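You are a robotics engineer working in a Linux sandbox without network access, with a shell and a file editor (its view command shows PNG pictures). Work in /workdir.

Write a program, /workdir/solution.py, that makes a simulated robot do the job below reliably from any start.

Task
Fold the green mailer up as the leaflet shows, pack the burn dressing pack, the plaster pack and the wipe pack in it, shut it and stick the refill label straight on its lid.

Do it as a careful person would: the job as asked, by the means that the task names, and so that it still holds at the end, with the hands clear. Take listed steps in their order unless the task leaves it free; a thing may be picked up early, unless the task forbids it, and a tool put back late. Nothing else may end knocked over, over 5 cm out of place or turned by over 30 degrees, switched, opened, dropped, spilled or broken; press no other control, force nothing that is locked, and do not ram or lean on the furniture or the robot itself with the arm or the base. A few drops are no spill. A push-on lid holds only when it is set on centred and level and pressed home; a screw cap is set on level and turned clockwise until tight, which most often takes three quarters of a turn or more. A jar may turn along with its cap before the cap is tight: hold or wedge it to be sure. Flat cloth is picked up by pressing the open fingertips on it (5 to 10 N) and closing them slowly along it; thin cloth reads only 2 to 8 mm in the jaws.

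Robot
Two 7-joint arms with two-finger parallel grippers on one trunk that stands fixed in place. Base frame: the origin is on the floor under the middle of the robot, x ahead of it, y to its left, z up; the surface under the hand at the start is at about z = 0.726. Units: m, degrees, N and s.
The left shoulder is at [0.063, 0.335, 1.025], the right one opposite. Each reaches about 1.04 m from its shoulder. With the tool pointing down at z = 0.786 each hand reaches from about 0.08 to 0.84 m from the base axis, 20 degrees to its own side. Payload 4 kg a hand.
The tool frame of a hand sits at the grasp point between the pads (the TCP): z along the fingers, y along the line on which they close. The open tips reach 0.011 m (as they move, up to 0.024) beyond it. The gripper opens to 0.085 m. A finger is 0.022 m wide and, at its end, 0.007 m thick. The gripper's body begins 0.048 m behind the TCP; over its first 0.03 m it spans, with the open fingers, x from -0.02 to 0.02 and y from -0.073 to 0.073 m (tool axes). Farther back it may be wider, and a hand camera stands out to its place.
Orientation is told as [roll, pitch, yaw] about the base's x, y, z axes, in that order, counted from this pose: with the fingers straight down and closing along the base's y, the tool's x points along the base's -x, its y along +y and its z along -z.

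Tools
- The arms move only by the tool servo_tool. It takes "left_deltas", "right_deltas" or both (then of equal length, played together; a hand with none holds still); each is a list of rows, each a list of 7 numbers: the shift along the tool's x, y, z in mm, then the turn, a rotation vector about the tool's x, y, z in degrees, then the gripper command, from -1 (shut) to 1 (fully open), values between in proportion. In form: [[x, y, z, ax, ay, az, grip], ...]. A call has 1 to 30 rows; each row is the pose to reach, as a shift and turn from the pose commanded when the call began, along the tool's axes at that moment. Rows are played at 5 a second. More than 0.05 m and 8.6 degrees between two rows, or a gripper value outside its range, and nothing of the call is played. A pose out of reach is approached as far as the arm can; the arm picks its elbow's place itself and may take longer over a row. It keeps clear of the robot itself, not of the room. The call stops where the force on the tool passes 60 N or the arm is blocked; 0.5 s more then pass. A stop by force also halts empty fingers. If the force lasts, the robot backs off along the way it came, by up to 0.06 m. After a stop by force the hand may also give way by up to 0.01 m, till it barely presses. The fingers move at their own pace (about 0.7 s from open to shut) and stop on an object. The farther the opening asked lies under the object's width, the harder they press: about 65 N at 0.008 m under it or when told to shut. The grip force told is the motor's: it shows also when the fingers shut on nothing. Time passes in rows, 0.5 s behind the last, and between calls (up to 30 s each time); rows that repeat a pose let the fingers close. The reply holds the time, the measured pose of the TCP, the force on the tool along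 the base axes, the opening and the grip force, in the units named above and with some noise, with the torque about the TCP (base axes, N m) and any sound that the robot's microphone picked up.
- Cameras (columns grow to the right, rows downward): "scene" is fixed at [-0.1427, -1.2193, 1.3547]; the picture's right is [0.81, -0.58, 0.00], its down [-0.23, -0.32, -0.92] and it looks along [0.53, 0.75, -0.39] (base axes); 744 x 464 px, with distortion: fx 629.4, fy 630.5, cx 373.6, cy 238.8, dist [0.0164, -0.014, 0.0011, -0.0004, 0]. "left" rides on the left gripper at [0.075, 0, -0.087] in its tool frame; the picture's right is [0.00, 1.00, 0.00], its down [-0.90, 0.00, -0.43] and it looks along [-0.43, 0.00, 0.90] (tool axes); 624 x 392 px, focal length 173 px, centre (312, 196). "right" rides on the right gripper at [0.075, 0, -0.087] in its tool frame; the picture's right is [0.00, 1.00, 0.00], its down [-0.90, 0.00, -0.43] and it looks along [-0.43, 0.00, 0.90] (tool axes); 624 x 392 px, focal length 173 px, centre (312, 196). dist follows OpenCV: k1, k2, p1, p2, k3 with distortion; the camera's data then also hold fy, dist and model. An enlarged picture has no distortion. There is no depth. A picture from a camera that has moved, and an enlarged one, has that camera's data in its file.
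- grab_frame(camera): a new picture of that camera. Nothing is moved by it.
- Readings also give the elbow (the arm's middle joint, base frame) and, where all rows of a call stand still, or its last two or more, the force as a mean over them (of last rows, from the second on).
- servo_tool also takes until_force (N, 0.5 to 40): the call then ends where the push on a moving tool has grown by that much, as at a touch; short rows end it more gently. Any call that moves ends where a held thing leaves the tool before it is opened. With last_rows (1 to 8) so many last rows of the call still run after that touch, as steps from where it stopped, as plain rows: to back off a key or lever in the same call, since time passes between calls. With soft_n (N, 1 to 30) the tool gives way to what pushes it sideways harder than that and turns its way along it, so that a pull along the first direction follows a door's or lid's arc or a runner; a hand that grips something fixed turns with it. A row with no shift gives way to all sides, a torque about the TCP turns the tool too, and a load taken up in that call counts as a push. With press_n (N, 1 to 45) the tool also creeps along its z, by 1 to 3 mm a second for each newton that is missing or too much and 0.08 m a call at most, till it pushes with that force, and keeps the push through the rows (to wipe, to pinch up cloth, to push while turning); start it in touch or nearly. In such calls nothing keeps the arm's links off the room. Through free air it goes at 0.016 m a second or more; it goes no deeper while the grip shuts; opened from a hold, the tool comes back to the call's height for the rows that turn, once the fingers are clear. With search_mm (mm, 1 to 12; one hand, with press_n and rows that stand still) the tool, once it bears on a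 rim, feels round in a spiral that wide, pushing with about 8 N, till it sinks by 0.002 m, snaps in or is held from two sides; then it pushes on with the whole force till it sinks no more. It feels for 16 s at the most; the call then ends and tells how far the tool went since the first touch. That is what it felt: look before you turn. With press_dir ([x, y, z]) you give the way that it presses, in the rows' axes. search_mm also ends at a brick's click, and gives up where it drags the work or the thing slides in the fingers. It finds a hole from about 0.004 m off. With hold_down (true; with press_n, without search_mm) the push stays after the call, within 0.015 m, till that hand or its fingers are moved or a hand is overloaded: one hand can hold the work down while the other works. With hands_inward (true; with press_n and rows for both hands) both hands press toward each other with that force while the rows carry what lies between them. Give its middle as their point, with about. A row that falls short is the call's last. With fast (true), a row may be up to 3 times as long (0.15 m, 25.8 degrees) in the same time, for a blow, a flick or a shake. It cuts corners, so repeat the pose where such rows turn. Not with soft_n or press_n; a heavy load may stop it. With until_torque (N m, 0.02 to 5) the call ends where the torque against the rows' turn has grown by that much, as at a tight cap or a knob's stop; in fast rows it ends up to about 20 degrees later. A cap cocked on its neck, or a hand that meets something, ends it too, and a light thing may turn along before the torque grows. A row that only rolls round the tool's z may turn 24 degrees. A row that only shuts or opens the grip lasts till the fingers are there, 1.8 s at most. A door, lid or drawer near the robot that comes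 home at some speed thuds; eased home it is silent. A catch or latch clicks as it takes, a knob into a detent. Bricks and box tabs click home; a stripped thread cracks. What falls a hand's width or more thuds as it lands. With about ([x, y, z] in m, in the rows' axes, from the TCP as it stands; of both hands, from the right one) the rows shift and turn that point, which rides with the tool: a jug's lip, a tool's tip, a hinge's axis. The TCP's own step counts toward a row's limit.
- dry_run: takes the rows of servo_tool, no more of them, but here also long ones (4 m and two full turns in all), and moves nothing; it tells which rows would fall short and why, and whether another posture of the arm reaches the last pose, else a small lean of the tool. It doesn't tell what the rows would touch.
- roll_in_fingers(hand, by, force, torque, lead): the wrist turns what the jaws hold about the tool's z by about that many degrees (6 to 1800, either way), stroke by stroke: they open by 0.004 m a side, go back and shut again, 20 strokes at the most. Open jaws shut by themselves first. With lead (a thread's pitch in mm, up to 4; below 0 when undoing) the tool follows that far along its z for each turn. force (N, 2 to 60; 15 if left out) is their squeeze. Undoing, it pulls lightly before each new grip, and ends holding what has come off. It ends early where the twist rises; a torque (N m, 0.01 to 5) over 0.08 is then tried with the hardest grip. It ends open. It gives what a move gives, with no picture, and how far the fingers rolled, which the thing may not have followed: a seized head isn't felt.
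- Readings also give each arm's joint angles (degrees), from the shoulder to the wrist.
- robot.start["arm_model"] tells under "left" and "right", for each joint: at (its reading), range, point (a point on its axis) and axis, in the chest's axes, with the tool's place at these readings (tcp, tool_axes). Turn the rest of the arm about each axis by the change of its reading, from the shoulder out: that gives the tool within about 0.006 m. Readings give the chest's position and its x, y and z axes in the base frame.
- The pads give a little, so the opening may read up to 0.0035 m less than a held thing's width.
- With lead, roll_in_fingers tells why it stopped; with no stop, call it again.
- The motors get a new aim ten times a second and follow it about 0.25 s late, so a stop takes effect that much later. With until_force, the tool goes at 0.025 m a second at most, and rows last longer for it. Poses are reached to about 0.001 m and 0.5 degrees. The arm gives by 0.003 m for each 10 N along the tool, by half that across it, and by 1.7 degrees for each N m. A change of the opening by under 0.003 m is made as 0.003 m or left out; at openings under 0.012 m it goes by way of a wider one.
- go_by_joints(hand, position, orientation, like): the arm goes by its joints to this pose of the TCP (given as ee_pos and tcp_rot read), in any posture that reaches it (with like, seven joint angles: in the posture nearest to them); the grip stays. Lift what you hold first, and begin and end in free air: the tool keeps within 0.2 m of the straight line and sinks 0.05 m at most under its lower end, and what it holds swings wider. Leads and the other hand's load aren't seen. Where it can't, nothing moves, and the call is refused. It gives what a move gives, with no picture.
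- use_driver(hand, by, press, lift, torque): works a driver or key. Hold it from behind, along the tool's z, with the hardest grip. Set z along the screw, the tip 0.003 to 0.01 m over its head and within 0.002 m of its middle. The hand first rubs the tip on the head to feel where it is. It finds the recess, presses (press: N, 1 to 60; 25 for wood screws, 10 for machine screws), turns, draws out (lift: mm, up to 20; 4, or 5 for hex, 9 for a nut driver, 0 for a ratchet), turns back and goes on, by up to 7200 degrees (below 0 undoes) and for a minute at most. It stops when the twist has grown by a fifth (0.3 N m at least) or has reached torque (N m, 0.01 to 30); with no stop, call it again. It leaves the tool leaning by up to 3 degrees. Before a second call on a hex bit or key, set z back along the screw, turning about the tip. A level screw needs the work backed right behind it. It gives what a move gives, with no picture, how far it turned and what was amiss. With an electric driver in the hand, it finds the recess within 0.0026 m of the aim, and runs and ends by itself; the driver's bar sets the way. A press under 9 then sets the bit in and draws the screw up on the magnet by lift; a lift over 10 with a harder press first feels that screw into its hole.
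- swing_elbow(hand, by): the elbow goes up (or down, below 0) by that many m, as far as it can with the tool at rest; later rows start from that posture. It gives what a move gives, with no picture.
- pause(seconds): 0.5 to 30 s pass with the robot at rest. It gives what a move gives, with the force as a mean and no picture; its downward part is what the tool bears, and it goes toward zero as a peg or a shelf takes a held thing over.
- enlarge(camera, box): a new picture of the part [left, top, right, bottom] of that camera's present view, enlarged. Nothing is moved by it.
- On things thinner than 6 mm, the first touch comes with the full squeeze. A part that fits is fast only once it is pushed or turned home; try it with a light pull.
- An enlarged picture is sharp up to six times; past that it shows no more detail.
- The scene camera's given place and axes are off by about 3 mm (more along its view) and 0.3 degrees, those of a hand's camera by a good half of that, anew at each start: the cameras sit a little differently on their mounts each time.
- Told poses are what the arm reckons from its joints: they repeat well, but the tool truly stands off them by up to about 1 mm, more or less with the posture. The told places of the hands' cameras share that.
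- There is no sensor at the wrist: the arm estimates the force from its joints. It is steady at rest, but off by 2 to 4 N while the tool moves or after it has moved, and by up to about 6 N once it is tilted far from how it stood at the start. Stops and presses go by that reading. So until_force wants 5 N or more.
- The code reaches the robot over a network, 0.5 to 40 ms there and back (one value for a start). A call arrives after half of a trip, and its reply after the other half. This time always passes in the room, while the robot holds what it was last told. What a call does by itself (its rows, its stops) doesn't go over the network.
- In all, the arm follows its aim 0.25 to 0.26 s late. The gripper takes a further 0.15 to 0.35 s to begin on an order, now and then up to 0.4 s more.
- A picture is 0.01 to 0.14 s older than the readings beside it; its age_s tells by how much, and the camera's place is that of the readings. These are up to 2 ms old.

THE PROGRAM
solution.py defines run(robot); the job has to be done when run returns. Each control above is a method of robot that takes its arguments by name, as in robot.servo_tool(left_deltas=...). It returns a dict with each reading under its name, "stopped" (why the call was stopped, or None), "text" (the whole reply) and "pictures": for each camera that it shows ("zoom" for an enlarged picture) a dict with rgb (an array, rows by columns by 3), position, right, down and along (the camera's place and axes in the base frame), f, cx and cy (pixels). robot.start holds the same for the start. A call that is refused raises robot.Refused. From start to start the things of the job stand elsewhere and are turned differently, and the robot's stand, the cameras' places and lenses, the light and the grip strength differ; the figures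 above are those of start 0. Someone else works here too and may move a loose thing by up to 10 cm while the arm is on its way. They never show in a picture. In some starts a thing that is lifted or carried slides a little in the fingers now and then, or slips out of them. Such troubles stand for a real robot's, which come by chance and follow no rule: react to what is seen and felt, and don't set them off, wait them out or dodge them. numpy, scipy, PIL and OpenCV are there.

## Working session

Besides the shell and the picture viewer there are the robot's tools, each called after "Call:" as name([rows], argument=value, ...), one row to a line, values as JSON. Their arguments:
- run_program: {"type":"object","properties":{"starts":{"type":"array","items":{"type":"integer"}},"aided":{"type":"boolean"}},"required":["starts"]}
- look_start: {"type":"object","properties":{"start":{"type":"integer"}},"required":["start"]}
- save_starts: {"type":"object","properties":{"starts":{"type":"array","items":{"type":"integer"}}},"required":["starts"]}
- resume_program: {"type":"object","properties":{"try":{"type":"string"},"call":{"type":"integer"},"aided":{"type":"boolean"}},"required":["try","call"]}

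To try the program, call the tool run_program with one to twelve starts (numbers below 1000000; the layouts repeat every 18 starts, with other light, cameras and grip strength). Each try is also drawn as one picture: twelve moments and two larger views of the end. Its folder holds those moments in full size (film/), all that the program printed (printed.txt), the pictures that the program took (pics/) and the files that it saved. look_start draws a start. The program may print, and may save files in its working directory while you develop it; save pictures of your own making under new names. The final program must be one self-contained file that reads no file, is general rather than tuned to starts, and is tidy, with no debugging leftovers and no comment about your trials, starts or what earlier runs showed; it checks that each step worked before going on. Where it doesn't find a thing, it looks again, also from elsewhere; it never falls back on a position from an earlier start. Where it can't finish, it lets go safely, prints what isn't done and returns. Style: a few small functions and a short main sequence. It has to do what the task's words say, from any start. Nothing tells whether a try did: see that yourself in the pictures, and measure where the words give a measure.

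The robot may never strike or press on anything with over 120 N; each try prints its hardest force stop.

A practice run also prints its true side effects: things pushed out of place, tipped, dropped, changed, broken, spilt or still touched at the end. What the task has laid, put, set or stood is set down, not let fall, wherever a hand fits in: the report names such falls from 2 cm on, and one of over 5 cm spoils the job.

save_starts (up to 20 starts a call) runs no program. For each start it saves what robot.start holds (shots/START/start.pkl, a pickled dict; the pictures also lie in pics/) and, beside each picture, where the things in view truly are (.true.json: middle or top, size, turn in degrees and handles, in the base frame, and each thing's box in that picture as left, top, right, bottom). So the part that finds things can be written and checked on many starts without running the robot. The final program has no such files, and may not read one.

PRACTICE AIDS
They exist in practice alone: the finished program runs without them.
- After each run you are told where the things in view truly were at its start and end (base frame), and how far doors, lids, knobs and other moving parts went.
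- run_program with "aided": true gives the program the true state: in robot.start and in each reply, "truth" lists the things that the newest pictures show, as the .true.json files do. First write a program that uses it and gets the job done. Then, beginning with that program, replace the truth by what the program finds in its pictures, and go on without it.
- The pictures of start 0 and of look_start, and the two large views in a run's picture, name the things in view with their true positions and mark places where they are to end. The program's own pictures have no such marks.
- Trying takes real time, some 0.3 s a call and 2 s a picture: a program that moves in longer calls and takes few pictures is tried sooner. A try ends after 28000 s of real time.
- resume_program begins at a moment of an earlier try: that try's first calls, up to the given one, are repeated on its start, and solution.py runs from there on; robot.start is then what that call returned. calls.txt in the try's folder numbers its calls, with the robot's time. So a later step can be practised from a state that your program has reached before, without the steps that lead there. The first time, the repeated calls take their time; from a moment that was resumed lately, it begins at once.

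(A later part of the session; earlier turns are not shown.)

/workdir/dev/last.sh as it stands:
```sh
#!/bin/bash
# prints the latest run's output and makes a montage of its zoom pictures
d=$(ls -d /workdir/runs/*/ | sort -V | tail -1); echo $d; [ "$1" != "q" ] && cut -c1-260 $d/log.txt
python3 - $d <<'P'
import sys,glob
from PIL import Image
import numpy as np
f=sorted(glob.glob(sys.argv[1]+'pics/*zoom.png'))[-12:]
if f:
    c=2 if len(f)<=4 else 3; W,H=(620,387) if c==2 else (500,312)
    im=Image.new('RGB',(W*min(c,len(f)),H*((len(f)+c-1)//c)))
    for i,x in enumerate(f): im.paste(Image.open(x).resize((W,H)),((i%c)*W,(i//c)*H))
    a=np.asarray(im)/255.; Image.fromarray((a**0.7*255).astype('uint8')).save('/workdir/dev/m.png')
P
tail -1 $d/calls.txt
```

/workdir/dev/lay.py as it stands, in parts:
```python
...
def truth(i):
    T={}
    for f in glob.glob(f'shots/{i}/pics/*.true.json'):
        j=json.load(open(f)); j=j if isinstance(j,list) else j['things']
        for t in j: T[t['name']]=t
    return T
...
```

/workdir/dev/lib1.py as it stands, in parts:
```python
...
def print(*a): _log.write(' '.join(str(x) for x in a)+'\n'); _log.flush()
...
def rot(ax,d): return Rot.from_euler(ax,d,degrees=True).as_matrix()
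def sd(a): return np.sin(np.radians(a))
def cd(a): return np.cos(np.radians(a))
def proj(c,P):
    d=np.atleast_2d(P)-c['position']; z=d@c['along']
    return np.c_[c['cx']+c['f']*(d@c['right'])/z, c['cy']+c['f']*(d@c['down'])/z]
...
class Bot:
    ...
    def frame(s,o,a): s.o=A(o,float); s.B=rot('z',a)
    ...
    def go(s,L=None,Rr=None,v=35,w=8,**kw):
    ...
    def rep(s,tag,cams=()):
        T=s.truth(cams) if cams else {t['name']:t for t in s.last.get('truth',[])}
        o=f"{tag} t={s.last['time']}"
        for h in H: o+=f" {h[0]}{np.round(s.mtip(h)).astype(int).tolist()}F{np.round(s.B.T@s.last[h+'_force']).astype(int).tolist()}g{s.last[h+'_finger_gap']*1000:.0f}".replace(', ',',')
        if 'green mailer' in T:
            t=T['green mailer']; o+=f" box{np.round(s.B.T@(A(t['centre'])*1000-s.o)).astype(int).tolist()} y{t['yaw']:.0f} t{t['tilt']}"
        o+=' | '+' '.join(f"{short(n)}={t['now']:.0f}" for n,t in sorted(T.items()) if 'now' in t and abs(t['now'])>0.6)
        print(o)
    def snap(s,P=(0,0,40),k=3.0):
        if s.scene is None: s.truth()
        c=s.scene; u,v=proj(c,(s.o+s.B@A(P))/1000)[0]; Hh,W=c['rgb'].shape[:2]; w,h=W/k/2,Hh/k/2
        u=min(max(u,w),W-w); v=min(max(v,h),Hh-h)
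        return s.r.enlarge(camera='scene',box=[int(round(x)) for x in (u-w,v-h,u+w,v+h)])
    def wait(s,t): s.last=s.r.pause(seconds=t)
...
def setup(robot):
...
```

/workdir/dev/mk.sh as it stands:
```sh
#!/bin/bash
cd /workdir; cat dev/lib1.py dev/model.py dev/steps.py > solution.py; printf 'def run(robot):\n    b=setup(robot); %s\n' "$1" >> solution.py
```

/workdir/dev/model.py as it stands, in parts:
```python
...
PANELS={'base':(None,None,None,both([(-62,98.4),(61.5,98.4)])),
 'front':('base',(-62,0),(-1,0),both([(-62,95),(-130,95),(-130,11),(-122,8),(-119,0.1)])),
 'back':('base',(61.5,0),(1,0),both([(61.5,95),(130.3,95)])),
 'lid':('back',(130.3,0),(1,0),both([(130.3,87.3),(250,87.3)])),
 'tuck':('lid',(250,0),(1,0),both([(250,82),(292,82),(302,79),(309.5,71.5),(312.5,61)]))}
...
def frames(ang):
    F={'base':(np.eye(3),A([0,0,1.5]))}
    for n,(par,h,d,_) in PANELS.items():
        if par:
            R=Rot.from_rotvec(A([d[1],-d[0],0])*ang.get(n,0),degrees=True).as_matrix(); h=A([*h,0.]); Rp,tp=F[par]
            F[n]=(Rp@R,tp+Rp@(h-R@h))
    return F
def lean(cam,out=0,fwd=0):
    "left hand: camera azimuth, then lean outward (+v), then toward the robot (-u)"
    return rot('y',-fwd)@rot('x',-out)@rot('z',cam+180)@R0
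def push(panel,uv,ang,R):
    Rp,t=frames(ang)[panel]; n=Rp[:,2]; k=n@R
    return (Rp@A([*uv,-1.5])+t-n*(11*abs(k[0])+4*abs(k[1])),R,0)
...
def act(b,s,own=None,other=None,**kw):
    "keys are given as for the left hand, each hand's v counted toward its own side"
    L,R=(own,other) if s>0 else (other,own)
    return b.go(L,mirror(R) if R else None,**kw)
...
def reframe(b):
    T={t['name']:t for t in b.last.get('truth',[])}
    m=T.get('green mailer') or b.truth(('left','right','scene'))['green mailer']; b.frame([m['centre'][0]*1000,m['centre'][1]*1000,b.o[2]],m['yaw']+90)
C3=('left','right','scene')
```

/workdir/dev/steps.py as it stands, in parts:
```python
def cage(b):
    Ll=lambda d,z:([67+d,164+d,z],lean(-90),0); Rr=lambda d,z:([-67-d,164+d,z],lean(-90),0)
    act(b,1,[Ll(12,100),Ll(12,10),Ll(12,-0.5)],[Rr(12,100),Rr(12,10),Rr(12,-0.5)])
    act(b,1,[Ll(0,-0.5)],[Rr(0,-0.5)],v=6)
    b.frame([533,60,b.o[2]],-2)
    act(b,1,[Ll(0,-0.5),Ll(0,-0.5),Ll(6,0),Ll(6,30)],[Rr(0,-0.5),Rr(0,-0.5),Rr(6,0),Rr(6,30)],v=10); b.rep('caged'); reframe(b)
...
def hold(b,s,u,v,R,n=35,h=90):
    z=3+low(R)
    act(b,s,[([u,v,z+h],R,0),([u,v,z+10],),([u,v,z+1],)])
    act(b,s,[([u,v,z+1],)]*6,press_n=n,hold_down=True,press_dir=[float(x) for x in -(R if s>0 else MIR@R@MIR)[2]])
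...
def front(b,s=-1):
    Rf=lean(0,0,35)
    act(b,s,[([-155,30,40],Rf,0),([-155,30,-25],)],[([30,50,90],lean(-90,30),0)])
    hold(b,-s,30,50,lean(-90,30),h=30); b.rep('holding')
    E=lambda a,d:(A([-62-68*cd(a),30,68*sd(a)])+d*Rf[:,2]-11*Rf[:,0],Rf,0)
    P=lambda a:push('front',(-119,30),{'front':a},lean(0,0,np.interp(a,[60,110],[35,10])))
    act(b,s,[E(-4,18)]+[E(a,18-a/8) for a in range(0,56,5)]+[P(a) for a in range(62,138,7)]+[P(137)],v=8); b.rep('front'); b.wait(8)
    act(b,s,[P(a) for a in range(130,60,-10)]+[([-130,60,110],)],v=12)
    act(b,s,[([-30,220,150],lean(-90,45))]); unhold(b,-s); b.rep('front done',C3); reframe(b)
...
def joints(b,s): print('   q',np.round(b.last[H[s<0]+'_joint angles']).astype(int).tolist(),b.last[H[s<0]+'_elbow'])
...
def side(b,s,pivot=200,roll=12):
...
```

```bash
cd /workdir && dev/last.sh
```

```text
/workdir/runs/023_start12/
nudged t=158.4 l[-63,43,42]F[-2,2,-1]g3 r[61,-96,131]F[3,0,1]g0 box[-1, -1, 2] y-94 t1 | B=92 F=91 lbe=-1 lfe=1 lwt=1 lid=3 rbe=95 rlw=27
after t=172.1 l[-63,43,42]F[-2,1,-1]g3 r[122,-175,125]F[2,0,2]g0 box[0, -1, 2] y-94 t0 | B=77 F=90 lbe=-1 lfe=1 lwt=1 lid=1 rbe=95 rfe=102 rlw=19
rolled t=175.1 l[-62,57,73]F[-1,2,0]g3 r[-11,-260,151]F[3,-1,2]g40 box[1, 6, 38] y-94 t13 | B=76 F=86 lbe=-1 lfe=1 liw=4 low=2 lwt=5 rfe=102
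grabbed t=179.4 l[-62,57,73]F[-1,1,1]g3 r[-11,-213,90]F[3,1,4]g3 box[1, 6, 42] y-94 t12 | B=74 F=90 lbe=-1 lfe=1 low=2 lwt=2 rfe=102
   q [-55, 88, -56, 107, -43, 26, 61] [0.2971, -0.6771, 1.0461]
a98 t=184.6 l[-62,46,42]F[-1,2,-1]g3 r[-11,-88,129]F[1,-6,9]g3 box[1, 3, 2] y-94 t0 | F=90 lfe=1 lwt=1 rbe=95 rfe=107 riw=1 rlw=19 row=91 rwt=4
rest t=193.6 l[-62,45,42]F[-1,1,0]g3 r[-23,-185,140]F[2,0,3]g40 box[1, 2, 2] y-94 t0 | B=73 F=90 lbe=-1 lfe=1 lwt=1 rfe=102 riw=1 rlw=19 rwt=1
   q [-50, 80, -50, 109, -52, 22, 69] [0.322, -0.6498, 1.1019]
touch t=198.8 l[-62,45,42]F[-2,2,1]g3 r[-12,-113,67]F[1,-1,2]g64 box[1, 2, 2] y-94 t0 | B=73 F=90 lbe=-1 lfe=1 lwt=1 rbe=95 rfe=102 riw=1 rlw=19 row=90 rwt=2
L45 t=201.8 l[-62,47,42]F[-2,5,4]g3 r[-12,-79,63]F[2,-4,8]g65 box[1, 4, 2] y-94 t0 | B=73 F=90 lbe=-1 lfe=1 lwt=1 rbe=101 rfe=109 riw=16 rlw=19 row=91 rwt=60
L25 t=204.5 l[-62,47,42]F[-1,4,1]g3 r[-12,-75,52]F[0,2,10]g53 box[1, 4, 2] y-94 t0 | B=73 F=90 lfe=1 rbe=94 rfe=104 riw=87 rlw=19 row=91 rwt=36
L12 t=206.2 l[-62,47,42]F[-1,4,0]g3 r[-13,-79,52]F[-3,-2,26]g34 box[1, 4, 2] y-94 t0 | B=73 F=90 lfe=1 lwt=1 rbe=93 rfe=106 riw=101 rlw=19 row=91 rwt=29
L0 t=207.8 l[-62,46,42]F[-1,4,0]g3 r[-12,-83,49]F[2,8,26]g27 box[1, 4, 2] y-94 t0 | B=74 F=90 lfe=1 rbe=90 rfe=97 riw=115 rlw=19 row=90 rwt=29
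squeezed t=209.2 l[-62,46,42]F[-1,4,1]g3 r[-12,-83,49]F[2,8,26]g27 box[1, 3, 2] y-93 t0 | B=74 F=90 lfe=1 rbe=90 rfe=97 riw=113 rlw=19 row=90 rwt=31
released t=212.5 l[-62,45,42]F[-2,0,1]g3 r[-31,-95,96]F[3,0,2]g40 box[1, 2, 2] y-94 t0 | F=90 lfe=1 lwt=1 rbe=86 rfe=97 riw=69 rlw=19 row=58 rwt=31
152 212.6 s enlarge
```

```bash
cd /workdir && for r in 015 016; do echo $r; grep -E "F=" runs/${r}_start12/log.txt | sed -E 's/ l\[.*box/ box/' | cut -c1-120 | tail -22; done
```

```text
015
016
start t=79.1 box[0, 0, 2] y-85 t0 | F=80
 t=148.7 box[22, 6, 1] y-77 t0 | F=111 liw=1 lwt=-1
 t=167.0 box[23, 6, 1] y-77 t0 | F=110 liw=1 lwt=-1
 t=175.2 box[23, 6, 1] y-77 t0 | F=129 liw=1 lwt=-1
 t=184.1 box[23, 6, 1] y-77 t0 | F=138 lfe=-2 liw=1 lwt=-1 rfe=-2
 t=193.4 box[23, 6, 1] y-77 t0 | F=141 lfe=-7 liw=1 lwt=-1 rfe=-7
 t=213.5 box[23, 6, 1] y-77 t0 | F=148 lfe=-28 liw=1 lwt=-1 rfe=-28
end t=218.2 box[23, 6, 1] y-77 t0 | F=88 lfe=-13 liw=1 lwt=-1 rfe=-13
```

```bash
cd /workdir
cat > dev/exp.py <<'E'
def run(robot):
    b=setup(robot); cage(b); s=-1
    Rf=lean(0,0,35)
    act(b,s,[([-155,30,40],Rf,0),([-155,30,-25],)],[([75,50,90],lean(-90,30),0)])
    hold(b,-s,50,50,lean(-90,30),h=30)
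    E=lambda a,d:(A([-62-68*cd(a),30,68*sd(a)])+d*Rf[:,2]-11*Rf[:,0],Rf,0)
    P=lambda a:push('front',(-119,30),{'front':a},lean(0,0,np.interp(a,[60,110],[35,15])))
    act(b,s,[E(-4,18)]+[E(a,18-a/8) for a in range(0,56,5)]+[P(62)],v=8)
    for top,t in ((140,0),(140,10),(150,10),(160,10),(170,10),(178,10),(178,30)):
        act(b,s,[P(a) for a in range(70,top,8)]+[P(top)],v=12); b.rep(f'top{top} {t}')
        if t: b.wait(t)
        act(b,s,[P(a) for a in range(top,60,-8)],v=12); b.rep('   rest',C3)
    b.snap()
E
cat dev/lib1.py dev/model.py dev/steps.py dev/exp.py > solution.py
```

```text
(no output)
```

Call:
run_program(starts=[30], aided=true)

```text
start 30: the program ran to its end; ended at 165 s after 55 calls; force stops 0; side effects: refill is still touched; picture: runs/024_start30/film.png
truly, at the start (base frame, m): green mailer middle [0.617, 0.078, 0.726], turned -88.0 degrees; burn dressing pack middle [0.692, -0.373, 0.737], turned 144.0 degrees; green mailer inside top [0.621, 0.078, 0.728], turned -88.0 degrees; plaster pack middle [0.741, -0.306, 0.737], turned 142.0 degrees; wipe pack middle [0.642, -0.442, 0.737], turned 146.0 degrees; refill label middle [0.638, 0.397, 0.8], turned -102.0 degrees; green mailer left front ear middle [0.519, 0.198, 0.726], turned to -0.0 degrees (shut 90.0, open 0.0); green mailer front wall middle [0.522, 0.075, 0.726], turned to 0.0 degrees (shut 90.0, open 0.0); green mailer left outer wall middle [0.613, 0.211, 0.726], turned to 0.0 degrees (shut 90.0, open 0.0); green mailer left wall top middle [0.612, 0.249, 0.726], turned to 0.0 degrees (shut 90.0, open 0.0); refill tray middle [0.692, -0.373, 0.732], turned 144.0 degrees; green mailer left inner wall middle [0.611, 0.286, 0.726], turned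 to 0.0 degrees (shut 90.0, open 0.0); green mailer right inner wall middle [0.624, -0.13, 0.726], turned to 0.0 degrees (shut 90.0, open 0.0); green mailer left back ear middle [0.708, 0.204, 0.726], turned to 0.0 degrees (shut 90.0, open 0.0); green mailer right front ear middle [0.527, -0.047, 0.726], turned to -0.0 degrees (shut 90.0, open 0.0); green mailer back wall middle [0.713, 0.081, 0.726], turned to -0.0 degrees (shut 90.0, open 0.0)
truly, at the end (base frame, m): green mailer middle [0.543, 0.057, 0.726], turned -89.0 degrees; burn dressing pack middle [0.692, -0.373, 0.737], turned 144.0 degrees; green mailer inside top [0.547, 0.057, 0.728], turned -89.0 degrees; plaster pack middle [0.741, -0.306, 0.737], turned 142.0 degrees; wipe pack middle [0.642, -0.442, 0.737], turned 146.0 degrees; refill label middle [0.638, 0.397, 0.8], turned -102.0 degrees; green mailer front wall middle [0.486, 0.056, 0.76], turned to 96.8 degrees (shut 90.0, open 0.0); green mailer left back ear middle [0.637, 0.181, 0.726], turned to 0.1 degrees (shut 90.0, open 0.0); green mailer back wall middle [0.64, 0.058, 0.726], turned to 0.0 degrees (shut 90.0, open 0.0); green mailer left outer wall middle [0.542, 0.19, 0.726], turned to 0.0 degrees (shut 90.0, open 0.0); green mailer right front ear middle [0.468, -0.058, 0.762], turned to -45.3 degrees (shut 90.0, open 0.0); green mailer left wall top middle [0.541, 0.228, 0.726], turned to 0.0 degrees (shut 90.0, open 0.0); green mailer left front ear middle [0.465, 0.17, 0.762], turned to -45.3 degrees (shut 90.0, open 0.0); green mailer left lid wing middle [0.733, 0.172, 0.726], turned to 0.0 degrees (shut 90.0, open 0.0); green mailer left inner wall middle [0.541, 0.265, 0.726], turned to -0.0 degrees (shut 90.0, open 0.0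); green mailer lid middle [0.734, 0.059, 0.726], turned to -0.0 degrees (shut 90.0, open 0.0)
truly, parts that move: green mailer left front ear turns from 90 (shut) to 0 (open) degrees: -0 at the start, -78.9 to -0 on the way, -45.3 at the end; green mailer front wall turns from 90 (shut) to 0 (open) degrees: 0 at the start, 0 to 161.6 on the way, 96.8 at the end; green mailer left outer wall turns from 90 (shut) to 0 (open) degrees: 0 at the start, 0 to 1 on the way, 0 at the end; green mailer left wall top turns from 90 (shut) to 0 (open) degrees: 0 at the start, 0 to 0 on the way, 0 at the end; green mailer left inner wall turns from 90 (shut) to 0 (open) degrees: 0 at the start, 0 to 0 on the way, -0 at the end; green mailer right inner wall turns from 90 (shut) to 0 (open) degrees: 0 at the start, 0 to 0 on the way, 0 at the end; green mailer left back ear turns from 90 (shut) to 0 (open) degrees: 0 at the start, 0 to 0.1 on the way, 0.1 at the end; green mailer right front ear turns from 90 (shut) to 0 (open) degrees: -0 at the start, -78.9 to 0.1 on the way, -45.3 at the end
```

```bash
cd /workdir && dev/last.sh | sed -E 's/ l\[.*g0 r/ r/'
```

```text
/workdir/runs/024_start30/
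caged t=25.0 r[-73,-170,30]F[0,-1,-1]g0 box[0, 0, 2] y-91 t0 | 
top140 0 t=40.1 r[-22,-30,44]F[-1,-1,4]g0 box[8, -3, 2] y-90 t0 | F=133
   rest t=42.6 r[-95,-30,50]F[0,0,1]g0 box[8, -3, 2] y-90 t0 | F=67
top140 10 t=45.2 r[-23,-30,44]F[-2,1,3]g0 box[8, -3, 2] y-90 t0 | F=133
   rest t=58.3 r[-95,-31,50]F[1,0,0]g0 box[8, -3, 2] y-90 t0 | F=78
top150 10 t=61.1 r[-17,-29,38]F[-5,-1,8]g0 box[8, -3, 2] y-90 t0 | F=141 lfe=-11 rfe=-11
   rest t=74.6 r[-100,-31,47]F[1,-1,1]g0 box[8, -3, 2] y-90 t0 | F=84 lfe=-1 rfe=-1
top160 10 t=77.8 r[-12,-30,31]F[-9,-3,14]g0 box[9, -3, 2] y-90 t0 | F=148 lfe=-31 rfe=-31
   rest t=91.4 r[-98,-30,48]F[1,1,0]g0 box[9, -3, 2] y-90 t0 | F=91 lfe=-26 rfe=-26
top170 10 t=94.9 r[-7,-30,20]F[-4,-2,13]g0 box[9, -3, 2] y-90 t0 | F=160 lfe=-73 rfe=-73
   rest t=108.7 r[-96,-30,49]F[1,0,0]g0 box[9, -3, 2] y-90 t0 | F=96 lfe=-43 rfe=-43
top178 10 t=112.3 r[-6,-29,18]F[-9,-5,20]g0 box[9, -3, 2] y-90 t0 | F=162 lfe=-79 rfe=-79
   rest t=127.1 r[-97,-30,48]F[1,0,1]g0 box[10, -3, 2] y-90 t0 | F=97 lfe=-45 rfe=-45
top178 30 t=130.8 r[-6,-29,18]F[-9,-5,22]g0 box[10, -3, 2] y-89 t0 | F=162 lfe=-79 rfe=-79
   rest t=164.8 r[-96,-31,49]F[1,1,1]g0 box[10, -3, 2] y-89 t0 | F=97 lfe=-45 rfe=-45
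55 164.9 s enlarge
```

```bash
cd /workdir
python3 -c "
from PIL import Image
im=Image.new('RGB',(1248,784))
for k,(i,c) in enumerate(((1,'left'),(1,'right'),(7,'left'),(7,'right'))): im.paste(Image.open(f'shots/{i}/pics/000_{c}.png'),((k%2)*624,(k//2)*392))
im.save('dev/m.png')"
```

```text
(no output)
```

View /workdir/dev/m.png

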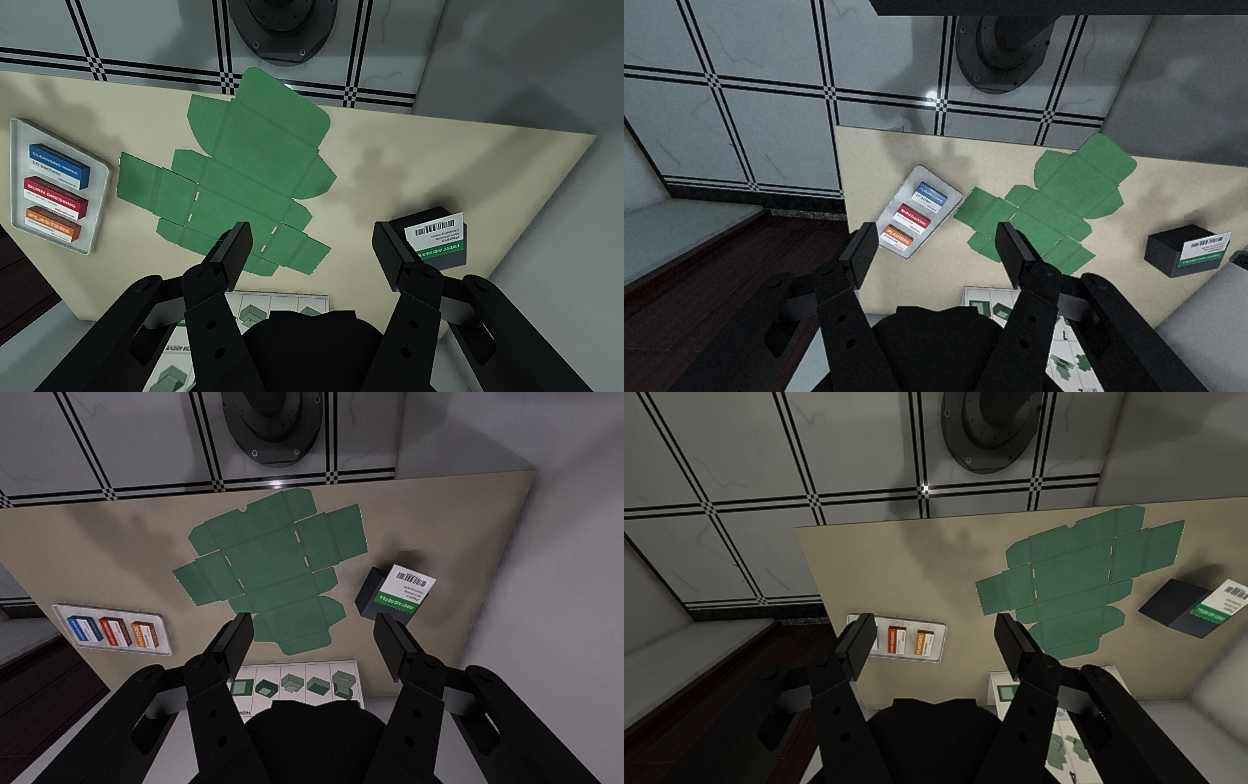

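```bash
cd /workdir && cat > dev/col.py <<'E'
exec(open('dev/lay.py').read().split("if __name__")[0])
def chroma(rgb):
    L=np.log(cv2.GaussianBlur(rgb.astype('f4'),(0,0),0.8)+3); return np.dstack([L[...,0]-L[...,1],L[...,2]-L[...,1],L.mean(2)])
def at(c,C,P):
    uv=proj({k:A(c[k]) for k in('position','right','down','along','f','cx','cy')},P).round().astype(int); ok=(uv[:,0]>0)&(uv[:,0]<623)&(uv[:,1]>0)&(uv[:,1]<215)
    return C[uv[ok,1],uv[ok,0]]
import collections
S=collections.defaultdict(list)
for i in range(18):
    st=pickle.load(open(f'shots/{i}/start.pkl','rb')); T=truth(i); z=T['green mailer']['foot_top_z'][0]
    for h in H:
        c=st['pictures'][h]; C=chroma(c['rgb'])
        G=np.mgrid[0.47:0.85:0.01,-0.6:0.55:0.01].reshape(2,-1).T; v=at(c,C,np.c_[G,np.full(len(G),z)])
        m=np.median(v,0)
        for _ in range(5): m=np.median(v[np.argsort(np.linalg.norm(v[:,:2]-m[:2],axis=1))[:len(v)*2//5]],0)
        S['table'].append(m); S['tsd'].append(v[np.linalg.norm(v[:,:2]-m[:2],axis=1)<0.12].std(0))
        def add(n,P):
            w=at(c,C,A(P))
            if len(w): S[n].append(np.median(w,0)-m)
        def on(n,L): t=T[n]; return A(L)@rot('z',t['yaw']).T+t['centre']
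        add('mailer',on('green mailer',[[a,b,0] for a in(-.05,0,.05) for b in (-.03,0,.03)]))
        add('floor',[[.33,y,z] for y in np.arange(-.3,.2,.02)])
        if 'refill tray' in T: add('tray',on('refill tray',[[a,b,0] for a in(-.068,.068) for b in np.arange(-.12,.13,.02)]))
        if 'label feeder' in T: add('feeder',on('label feeder',[[a,.05,.037] for a in(-.03,0,.03)]))
for n,v in S.items(): print(n,len(v),np.percentile(v,[0,10,50,90,100],axis=0).T.round(2).tolist())
E
python3 dev/col.py | sed -E 's/(\.[0-9]{2})[0-9]+/\1/g'
```

```text
table 36 [[-0.54, -0.04, 0.05, 0.1, 0.13], [-0.31, -0.23, -0.14, -0.04, -0.01], [4.59, 4.68, 4.84, 5.09, 5.19]]
tsd 36 [[0.01, 0.01, 0.02, 0.03, 0.03], [0.01, 0.01, 0.02, 0.03, 0.04], [0.06, 0.13, 0.22, 0.3, 0.41]]
floor 34 [[-0.16, -0.13, -0.09, -0.05, -0.04], [0.07, 0.08, 0.12, 0.18, 0.25], [-0.81, -0.67, -0.3, -0.05, 0.0]]
tray 24 [[-0.1, -0.09, -0.05, -0.02, 0.48], [0.06, 0.06, 0.11, 0.21, 0.31], [-0.1, 0.02, 0.13, 0.34, 0.55]]
mailer 29 [[-0.65, -0.57, -0.48, -0.42, -0.01], [-0.21, -0.2, -0.1, -0.01, 0.05], [-0.61, -0.55, -0.35, -0.24, 0.04]]
feeder 1 [[-0.14, -0.14, -0.14, -0.14, -0.14], [0.23, 0.23, 0.23, 0.23, 0.23], [-0.68, -0.68, -0.68, -0.68, -0.68]]
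```

```bash
cd /workdir && cat > dev/vis.py <<'E'
import cv2
from scipy import ndimage
CELL=4.0
XS,YS=np.arange(240,1040,CELL),np.arange(-800,760,CELL)
GRID=np.stack(np.meshgrid(XS,YS,indexing='ij'),-1)
def level(xy,z): return np.concatenate([xy,np.full(np.shape(xy)[:-1]+(1,),float(z))],-1)
class View:
    def __init__(s,pic,tint=None):
        s.eye=A(pic['position'])*1000; s.axes=A([pic['right'],pic['down'],pic['along']]); s.f=pic['f']; s.c=A([pic['cx'],pic['cy']])-0.5; s.rgb=pic['rgb']
        L=np.log(cv2.GaussianBlur(pic['rgb'].astype('f4'),(0,0),0.7)+3); s.col=np.dstack([L[...,0]-L[...,1],L[...,2]-L[...,1],L.mean(2)])
        if tint is None:
            v=s.sample(s.col,level(GRID[55:150:2,50:340:2],728)).reshape(-1,3); v=v[(v[:,0]>-0.2)&(v[:,2]>4)]; tint=np.median(v,0)
            for _ in range(5): tint=np.median(v[np.argsort(np.linalg.norm((v-tint)[:,:2],axis=1))[:len(v)//2]],0)
        s.tint=tint; s.col=s.col-tint
        a,bb,l=np.moveaxis(s.col,2,0)
        s.green=np.clip((np.minimum(-a-0.2,0.17-bb-0.35*(a+.2)))*8,-1,1); s.green[(l<-1.2)&(s.green<0.5)]=0; s.green[l<-2.4]=0
    def project(s,P):
        q=(P-s.eye)@s.axes.T; return s.c+s.f*q[...,:2]/np.maximum(q[...,2:],1)
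    def sample(s,im,P):
        uv=s.project(P).astype('f4'); return cv2.remap(im,uv[...,0],uv[...,1],cv2.INTER_LINEAR,borderValue=(np.nan,)*3)
def outlines(st):
    F=frames(st); B=rot('z',st['yaw']); o=A([st['x'],st['y'],st['z']])
    return [(level(A(p[3],float),0)@F[n][0].T+F[n][1])@B.T+o for n,p in PANELS.items()]
def mask(view,polys):
    m=np.zeros(view.green.shape,'u1')
    for P in polys: cv2.fillPoly(m,[np.clip(view.project(P)*16,-1e5,1e5).round().astype('i4')],255,cv2.LINE_AA,4)
    return m
def cover(views,st):
    P=outlines(st); return sum(float(np.vdot(mask(v,P).astype('f4'),v.green)) for v in views)/255
def climb(score,st,steps,rounds=5):
    st=dict(st); best=score(st)
    for k in range(rounds):
        moved=True
        while moved:
            moved=False
            for n,d in steps.items():
                for sg in (1,-1):
                    while True:
                        t=dict(st); t[n]=t.get(n,0)+sg*d/2**k; v=score(t)
                        if v<=best: break
                        st,best,moved=t,v,True
    return st
def cells(P): return np.clip(((P[...,0]-XS[0])/CELL).round().astype(int),0,len(XS)-1),np.clip(((P[...,1]-YS[0])/CELL).round().astype(int),0,len(YS)-1)
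def find_blank(views,z,zfree=False):
    g=np.nanmax([np.nan_to_num(v.sample(v.green,level(GRID,z+3)),nan=-.5) for v in views],0).astype('f4'); g=np.pad(g,80); best=(-1e9,)
    for yaw in range(-180,180,6):
        m=np.zeros((161,161),'u1')
        for P in outlines(dict(x=0,y=0,z=0,yaw=yaw)): cv2.fillPoly(m,[(P[:,1::-1]/CELL+80).round().astype('i4')],1)
        _,v,_,(j,i)=cv2.minMaxLoc(cv2.matchTemplate(g,m.astype('f4'),cv2.TM_CCORR)); best=max(best,(v/m.sum(),XS[i],YS[j],yaw))
    st=dict(x=best[1],y=best[2],z=z,yaw=best[3])
    return climb(lambda t:cover(views,t),st,dict(x=4,y=4,yaw=2,**({'z':4} if zfree else {}))),best[0]
def greyness(views,z):
    out=[]
    for v in views:
        a,bb,l=np.moveaxis(v.sample(cv2.GaussianBlur(v.col,(0,0),1),level(GRID,z)),2,0); g=v.sample(v.green,level(GRID,z))
        out.append(np.where(g>-0.3,np.nan,np.where((l<-1.1)|(a>0.2),1,np.clip((bb-a)/0.16,0,1))))
    return A(out)
def find_edge(views,z):
    best=(-1e9,); G=greyness(views,z); d=np.nansum(np.roll(G,3,1)-np.roll(G,-3,1)+np.roll(G,1,1)-np.roll(G,-1,1),0); y=YS[abs(YS)<480]
    for yaw in np.arange(-15,15,.25):
        for x in np.arange(340,520,1.):
            best=max(best,(d[cells(np.c_[x-y*np.tan(np.radians(yaw)),y])].sum(),x,yaw))
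    return best[1:]
def find_room(views,z,edge,st):
    G=greyness(views,z); G=np.where(np.isnan(G),2,G).min(0); taken=(G>0.55)&(G<2)&(GRID@rot('z',edge[1])[:2,0]>edge[0]*cd(edge[1])+10); taken=taken.astype('u1')
    for P in outlines(st): cv2.fillPoly(taken,[np.c_[cells(P)[::-1]].astype('i4')],0)
    taken=ndimage.binary_opening(ndimage.binary_fill_holes(taken),np.ones((5,5)))
    return ndimage.distance_transform_edt(~taken)*CELL
E
cat > dev/t1.py <<'E'
exec(open('dev/lay.py').read().split("if __name__")[0]); exec(open('dev/vis.py').read())
tiles=[]
for i in range(18):
    S=pickle.load(open(f'shots/{i}/start.pkl','rb')); T=truth(i); m=T['green mailer']; t=time.time()
    V=[View(S['pictures'][h]) for h in H]; st,q=find_blank(V,728,True); z=m['foot_top_z'][0]*1000-.5; e=find_edge(V,z); D=find_room(V,z,e,st)
    print(i,np.round([st['x']-m['centre'][0]*1000,st['y']-m['centre'][1]*1000,st['z']-z,(st['yaw']-m['yaw']-90+180)%360-180,q,*e,time.time()-t],1))
    im=np.dstack([(D>0)*200]*3).astype('u1')
    for P in outlines(st): cv2.fillPoly(im,[np.c_[cells(P)[::-1]].astype('i4')],(0,150,0))
    im[cells(np.c_[e[0]-YS*np.tan(np.radians(e[1])),YS])]=(0,0,255)
    for n in ('label feeder','refill tray'):
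        if n in T:
            t=T[n]; P=A([[1,1],[1,-1],[-1,-1],[-1,1]])*A(t['size'][:2])/2@rot('z',t['yaw'])[:2,:2].T+t['centre'][:2]; cv2.polylines(im,[np.c_[cells(P*1000)[::-1]].astype('i4')],True,(255,0,0))
    tiles.append(cv2.resize(im[::-1,::-1],None,fx=.75,fy=.75,interpolation=cv2.INTER_AREA))
tiles+=[0*tiles[0]]*2
Image.fromarray(np.vstack([np.hstack(tiles[r*4:r*4+4]) for r in range(5)])).save('dev/m.png')
E
python3 dev/t1.py 2>&1 | python3 -c "
import sys,re
for l in sys.stdin: print(re.sub(r'[-+]?\d\.\d+e[-+]\d+',lambda m:'%g'%float(m[0]),l),end='')"
```

```text
0 [ 2  2.8 -1.2  0.1  0.9  420 -6  0.9]
1 [ -1.5   2.    1.    0.    0.9 428.   -5.2   0.9]
2 [-2  0.5  2 -0.1  0.9  432 -4.8
  0.9]
3 [ -1.2  -1.2   2.2   0.    0.9 408.   -7.    0.9]
4 [ 0  0  0.5  0.2  0.9  420 -6  0.9]
5 [ 4  0.8 -4.5 -0.2  0.9  410  5.2  0.9]
6 [  2.   -1.    2.5   0.    0.9 410.   -1.5   0.8]
7 [ 0  2 -1.2 -0.2  0.9  404  3.5
  0.9]
8 [  2.    0.   -0.5  -0.5   0.9 431.    4.    0.9]
9 [ 5.5 -1  1  0.2  1  404  0.5
  0.9]
10 [ 1.8  2.5  3.8  0.4  0.9  420 -3.5  0.9]
11 [ -3.2  -2.8   2.8   0.    0.9 420.   -4.8   0.9]
12 [ 2 -0.2 -3.2 -0.2  0.9  436 -1.5
  0.9]
13 [-0.2 -1.2 -2.5  0.2  0.9  416  5.8
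  0.9]
14 [ 2 -3  0.2 -0.5  0.9  408  3.8
  0.9]
15 [ 1.5 -0.2  0.5  0  0.9  405 -0.8
  0.9]
16 [ -1.2   1.    2.8   0.    0.9 386.   -4.5   0.9]
17 [ 2.5 -2.8  0.5  0.5  0.9  401  0.2
  0.9]
```

View /workdir/dev/m.png

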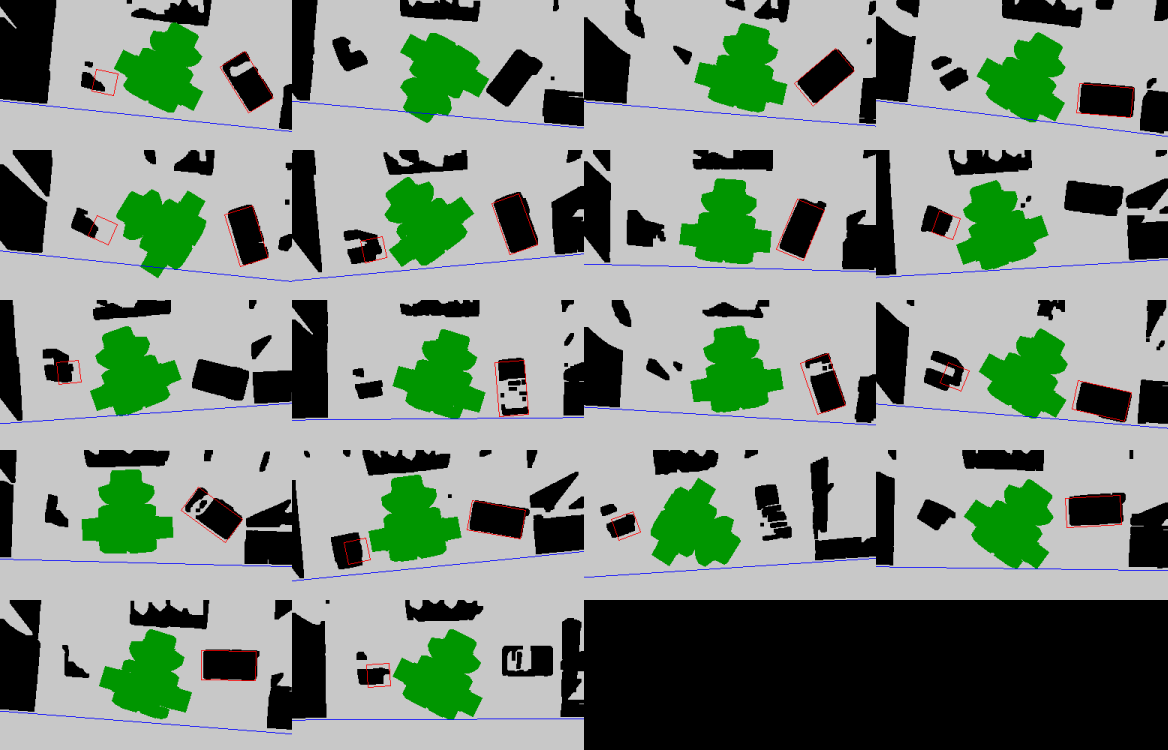

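```bash
cd /workdir
python3 - <<'E'
s=open('dev/vis.py').read()
s=s.replace("np.where(g>-0.3,np.nan,","np.where(ndimage.binary_dilation(ndimage.binary_opening(g>0.3,iterations=6),iterations=2),np.nan,").replace("taken=(G>0.55)","taken=(G>0.45)")
s+='''
RIM=np.vstack([np.linspace(a,c,6) for p in PANELS.values() for a,c in zip(p[3],p[3][1:]+p[3][:1])])-[58,0]
def plan_slide(st,edge,room):
    n=rot('z',edge[1])[:2,0]; t=rot('z',edge[1])[:2,1]
    free=lambda C,yaw:room[cells(C[...,None,:]+RIM@rot('z',yaw)[:2,:2].T)].min(-1)
    C=A([edge[0],0])+n*(130-36+58)+t*np.arange(-300,300,2.)[:,None]
    f=np.minimum(free(C,edge[1]),free(C+n*40,edge[1])); goal=C[np.argmax(np.minimum(f,45)-0.05*abs(C[:,1]))]
    start=A([st['x'],st['y']])+rot('z',st['yaw'])[:2,0]*58; turn=(edge[1]-st['yaw']+180)%360-180
    N=int(max(abs(turn)/4,np.linalg.norm(goal-start)/10))+2; k=np.r_[[0]*5,np.linspace(0,1,N),[1]*3]
    O=np.stack(np.meshgrid(*[np.arange(-120,121,8.)]*2,indexing='ij'),-1); cost=[np.where(abs(O).sum(-1)==0,0,1e9)]
    for a in k[1:]:
        C=start+(goal-start)*a+O
        cost.append(ndimage.minimum_filter(cost[-1],3,mode='nearest')+np.maximum(25-free(C,st['yaw']+turn*a),0)**2+np.maximum(110-(C-[edge[0],0])@n,0)**2+0.2*np.linalg.norm(O,axis=-1))
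    i=A([15,15]); path=[]
    for a,c in zip(k[::-1],cost[::-1]):
        if path: near=np.where(abs(O-O[tuple(i)]).max(-1)<=8,c,np.inf); i=np.unravel_index(near.argmin(),c.shape)
        yaw=st['yaw']+turn*a; path.append((*(start+(goal-start)*a+O[tuple(i)]-rot('z',yaw)[:2,0]*58),yaw))
    return path[::-1]
'''
open('dev/vis.py','w').write(s)
s=open('dev/steps.py').read()
s+='''
PAIRS=[((u,v*m),(-67,-164*m))[::d] for u,v in ((67,164),(248,95)) for m in (1,-1) for d in (1,-1)]
def wrap(a): return (a+180)%360-180
def slide(b,path):
    z=b.o[2]; b.frame([0,0,z],0); i=0
    while i<len(path)-1:
        def span(pair):
            d=A(pair[0])-pair[1]; off=[abs(wrap(np.degrees(np.arctan2(d[1],d[0]))+p[2]-90)) for p in path[i:]]+[999]; n=int(np.argmax(A(off)>52)); return n,-max(off[:n]+[0])-15*(abs(d[0])>200)
        pair=max(PAIRS,key=span); n=span(pair)[0]; print('pair',pair,i,n,len(path))
        def key(h,p,d,zz):
            c=A(pair[h],float); c+=np.sign(c)*d; flip=180*(abs(wrap(path[i+n//2][2]))>90)
            return ([*(A(p[:2])+rot('z',p[2])[:2,:2]@c),zz],lean(p[2]+flip+(-90,90)[h]),0)
        both_=lambda ks,**kw:b.go(*[[key(h,*k) for k in ks] for h in (0,1)],**kw)
        both_([(path[i],11,110),(path[i],11,10),(path[i],11,-.5)]); both_([(path[i],0,-.5)],v=6)
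        e=path[i+n-1]; both_([(p,0,-.5) for p in path[i:i+n]]+[(e,0,-.5),(e,6,0),(e,6,30)],v=14); joints(b,1); joints(b,-1); both_([(e,6,110)]); i+=n-1
        b.frame([*e[:2],z],e[2]); b.rep('slid',C3); b.frame([0,0,z],0)
    reframe(b)
def survey(b):
    V=[View(b.r.start['pictures'][h]) for h in H]; z=b.o[2]; st,q=find_blank(V,z); e=find_edge(V,z); return plan_slide(st,e,find_room(V,z,e,st))
'''
s=s.replace("""[P(a) for a in range(62,138,7)]+[P(137)],v=8); b.rep('front'); b.wait(8)
    act(b,s,[P(a) for a in range(130,60,-10)]+[([-130,60,110],)],v=12)""","""[P(a) for a in range(62,157,7)]+[P(157)],v=8); b.rep('front'); joints(b,s); b.wait(10)
    act(b,s,[P(a) for a in range(150,60,-10)]+[([-130,60,110],)],v=12)""").replace("[35,10]","[35,15]").replace("[([30,50,90],lean(-90,30),0)])\n    hold(b,-s,30,50","[([50,50,90],lean(-90,30),0)])\n    hold(b,-s,50,50")
open('dev/steps.py','w').write(s)
s=open('dev/t1.py').read()
s=s.replace("    print(i,","    path=plan_slide(st,e,D); print(i,np.round(path[-1]),len(path),[int(D[cells(np.vstack(outlines(dict(x=p[0],y=p[1],yaw=p[2],z=z))))].min()) for p in path[::4]])\n    0 and print(i,").replace("    for n in (","    for p in path[::3]+path[-1:]:\n        for P in outlines(dict(x=p[0],y=p[1],yaw=p[2],z=z)): cv2.polylines(im,[np.c_[cells(P)[::-1]].astype('i4')],True,(255,255,0) if p==path[-1] else (0,90,0))\n    for n in (")
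open('dev/t1.py','w').write(s)
E
sed -i 's#dev/model.py dev/steps.py#dev/model.py dev/vis.py dev/steps.py#' dev/mk.sh; python3 dev/t1.py; dev/mk.sh 'slide(b,survey(b)); front(b,-1 if b.o[1]>0 else 1)'
```

```text
0 [ 500. -135.   -6.] 20 [4, 24, 24, 30, 53]
1 [522.  11.  -5.] 48 [20, 26, 28, 43, 48, 72, 84, 68, 49, 33, 36, 48]
2 [520. -72.  -5.] 17 [4, 16, 28, 32, 28]
3 [498. -29.  -7.] 15 [30, 30, 54, 50]
4 [ 502. -111.   -6.] 26 [4, 16, 4, 22, 53, 41, 28]
5 [506. -27.   5.] 21 [16, 24, 28, 32, 48, 52]
6 [507.  42.  -1.] 17 [5, 28, 28, 36, 32]
7 [499.  -4.   4.] 21 [4, 17, 17, 16, 0, 0]
8 [517. 112.   4.] 18 [4, 26, 25, 28, 25]
9 [498. -51.   1.] 16 [20, 28, 28, 48]
10 [510. -57.  -3.] 17 [20, 25, 24, 25, 20]
11 [514.  -2.  -5.] 17 [12, 28, 30, 55, 54]
12 [530.   2.  -2.] 21 [12, 28, 32, 64, 86, 76]
13 [501.  79.   6.] 19 [16, 24, 25, 28, 30]
14 [488. 200.   4.] 41 [4, 26, 25, 56, 36, 44, 25, 28, 25, 68, 75]
15 [499.   1.  -1.] 18 [24, 24, 55, 88, 94]
16 [480.  -1.  -4.] 18 [16, 24, 46, 53, 76]
17 [492. -42.  -0.] 17 [4, 8, 34, 50, 65]
```

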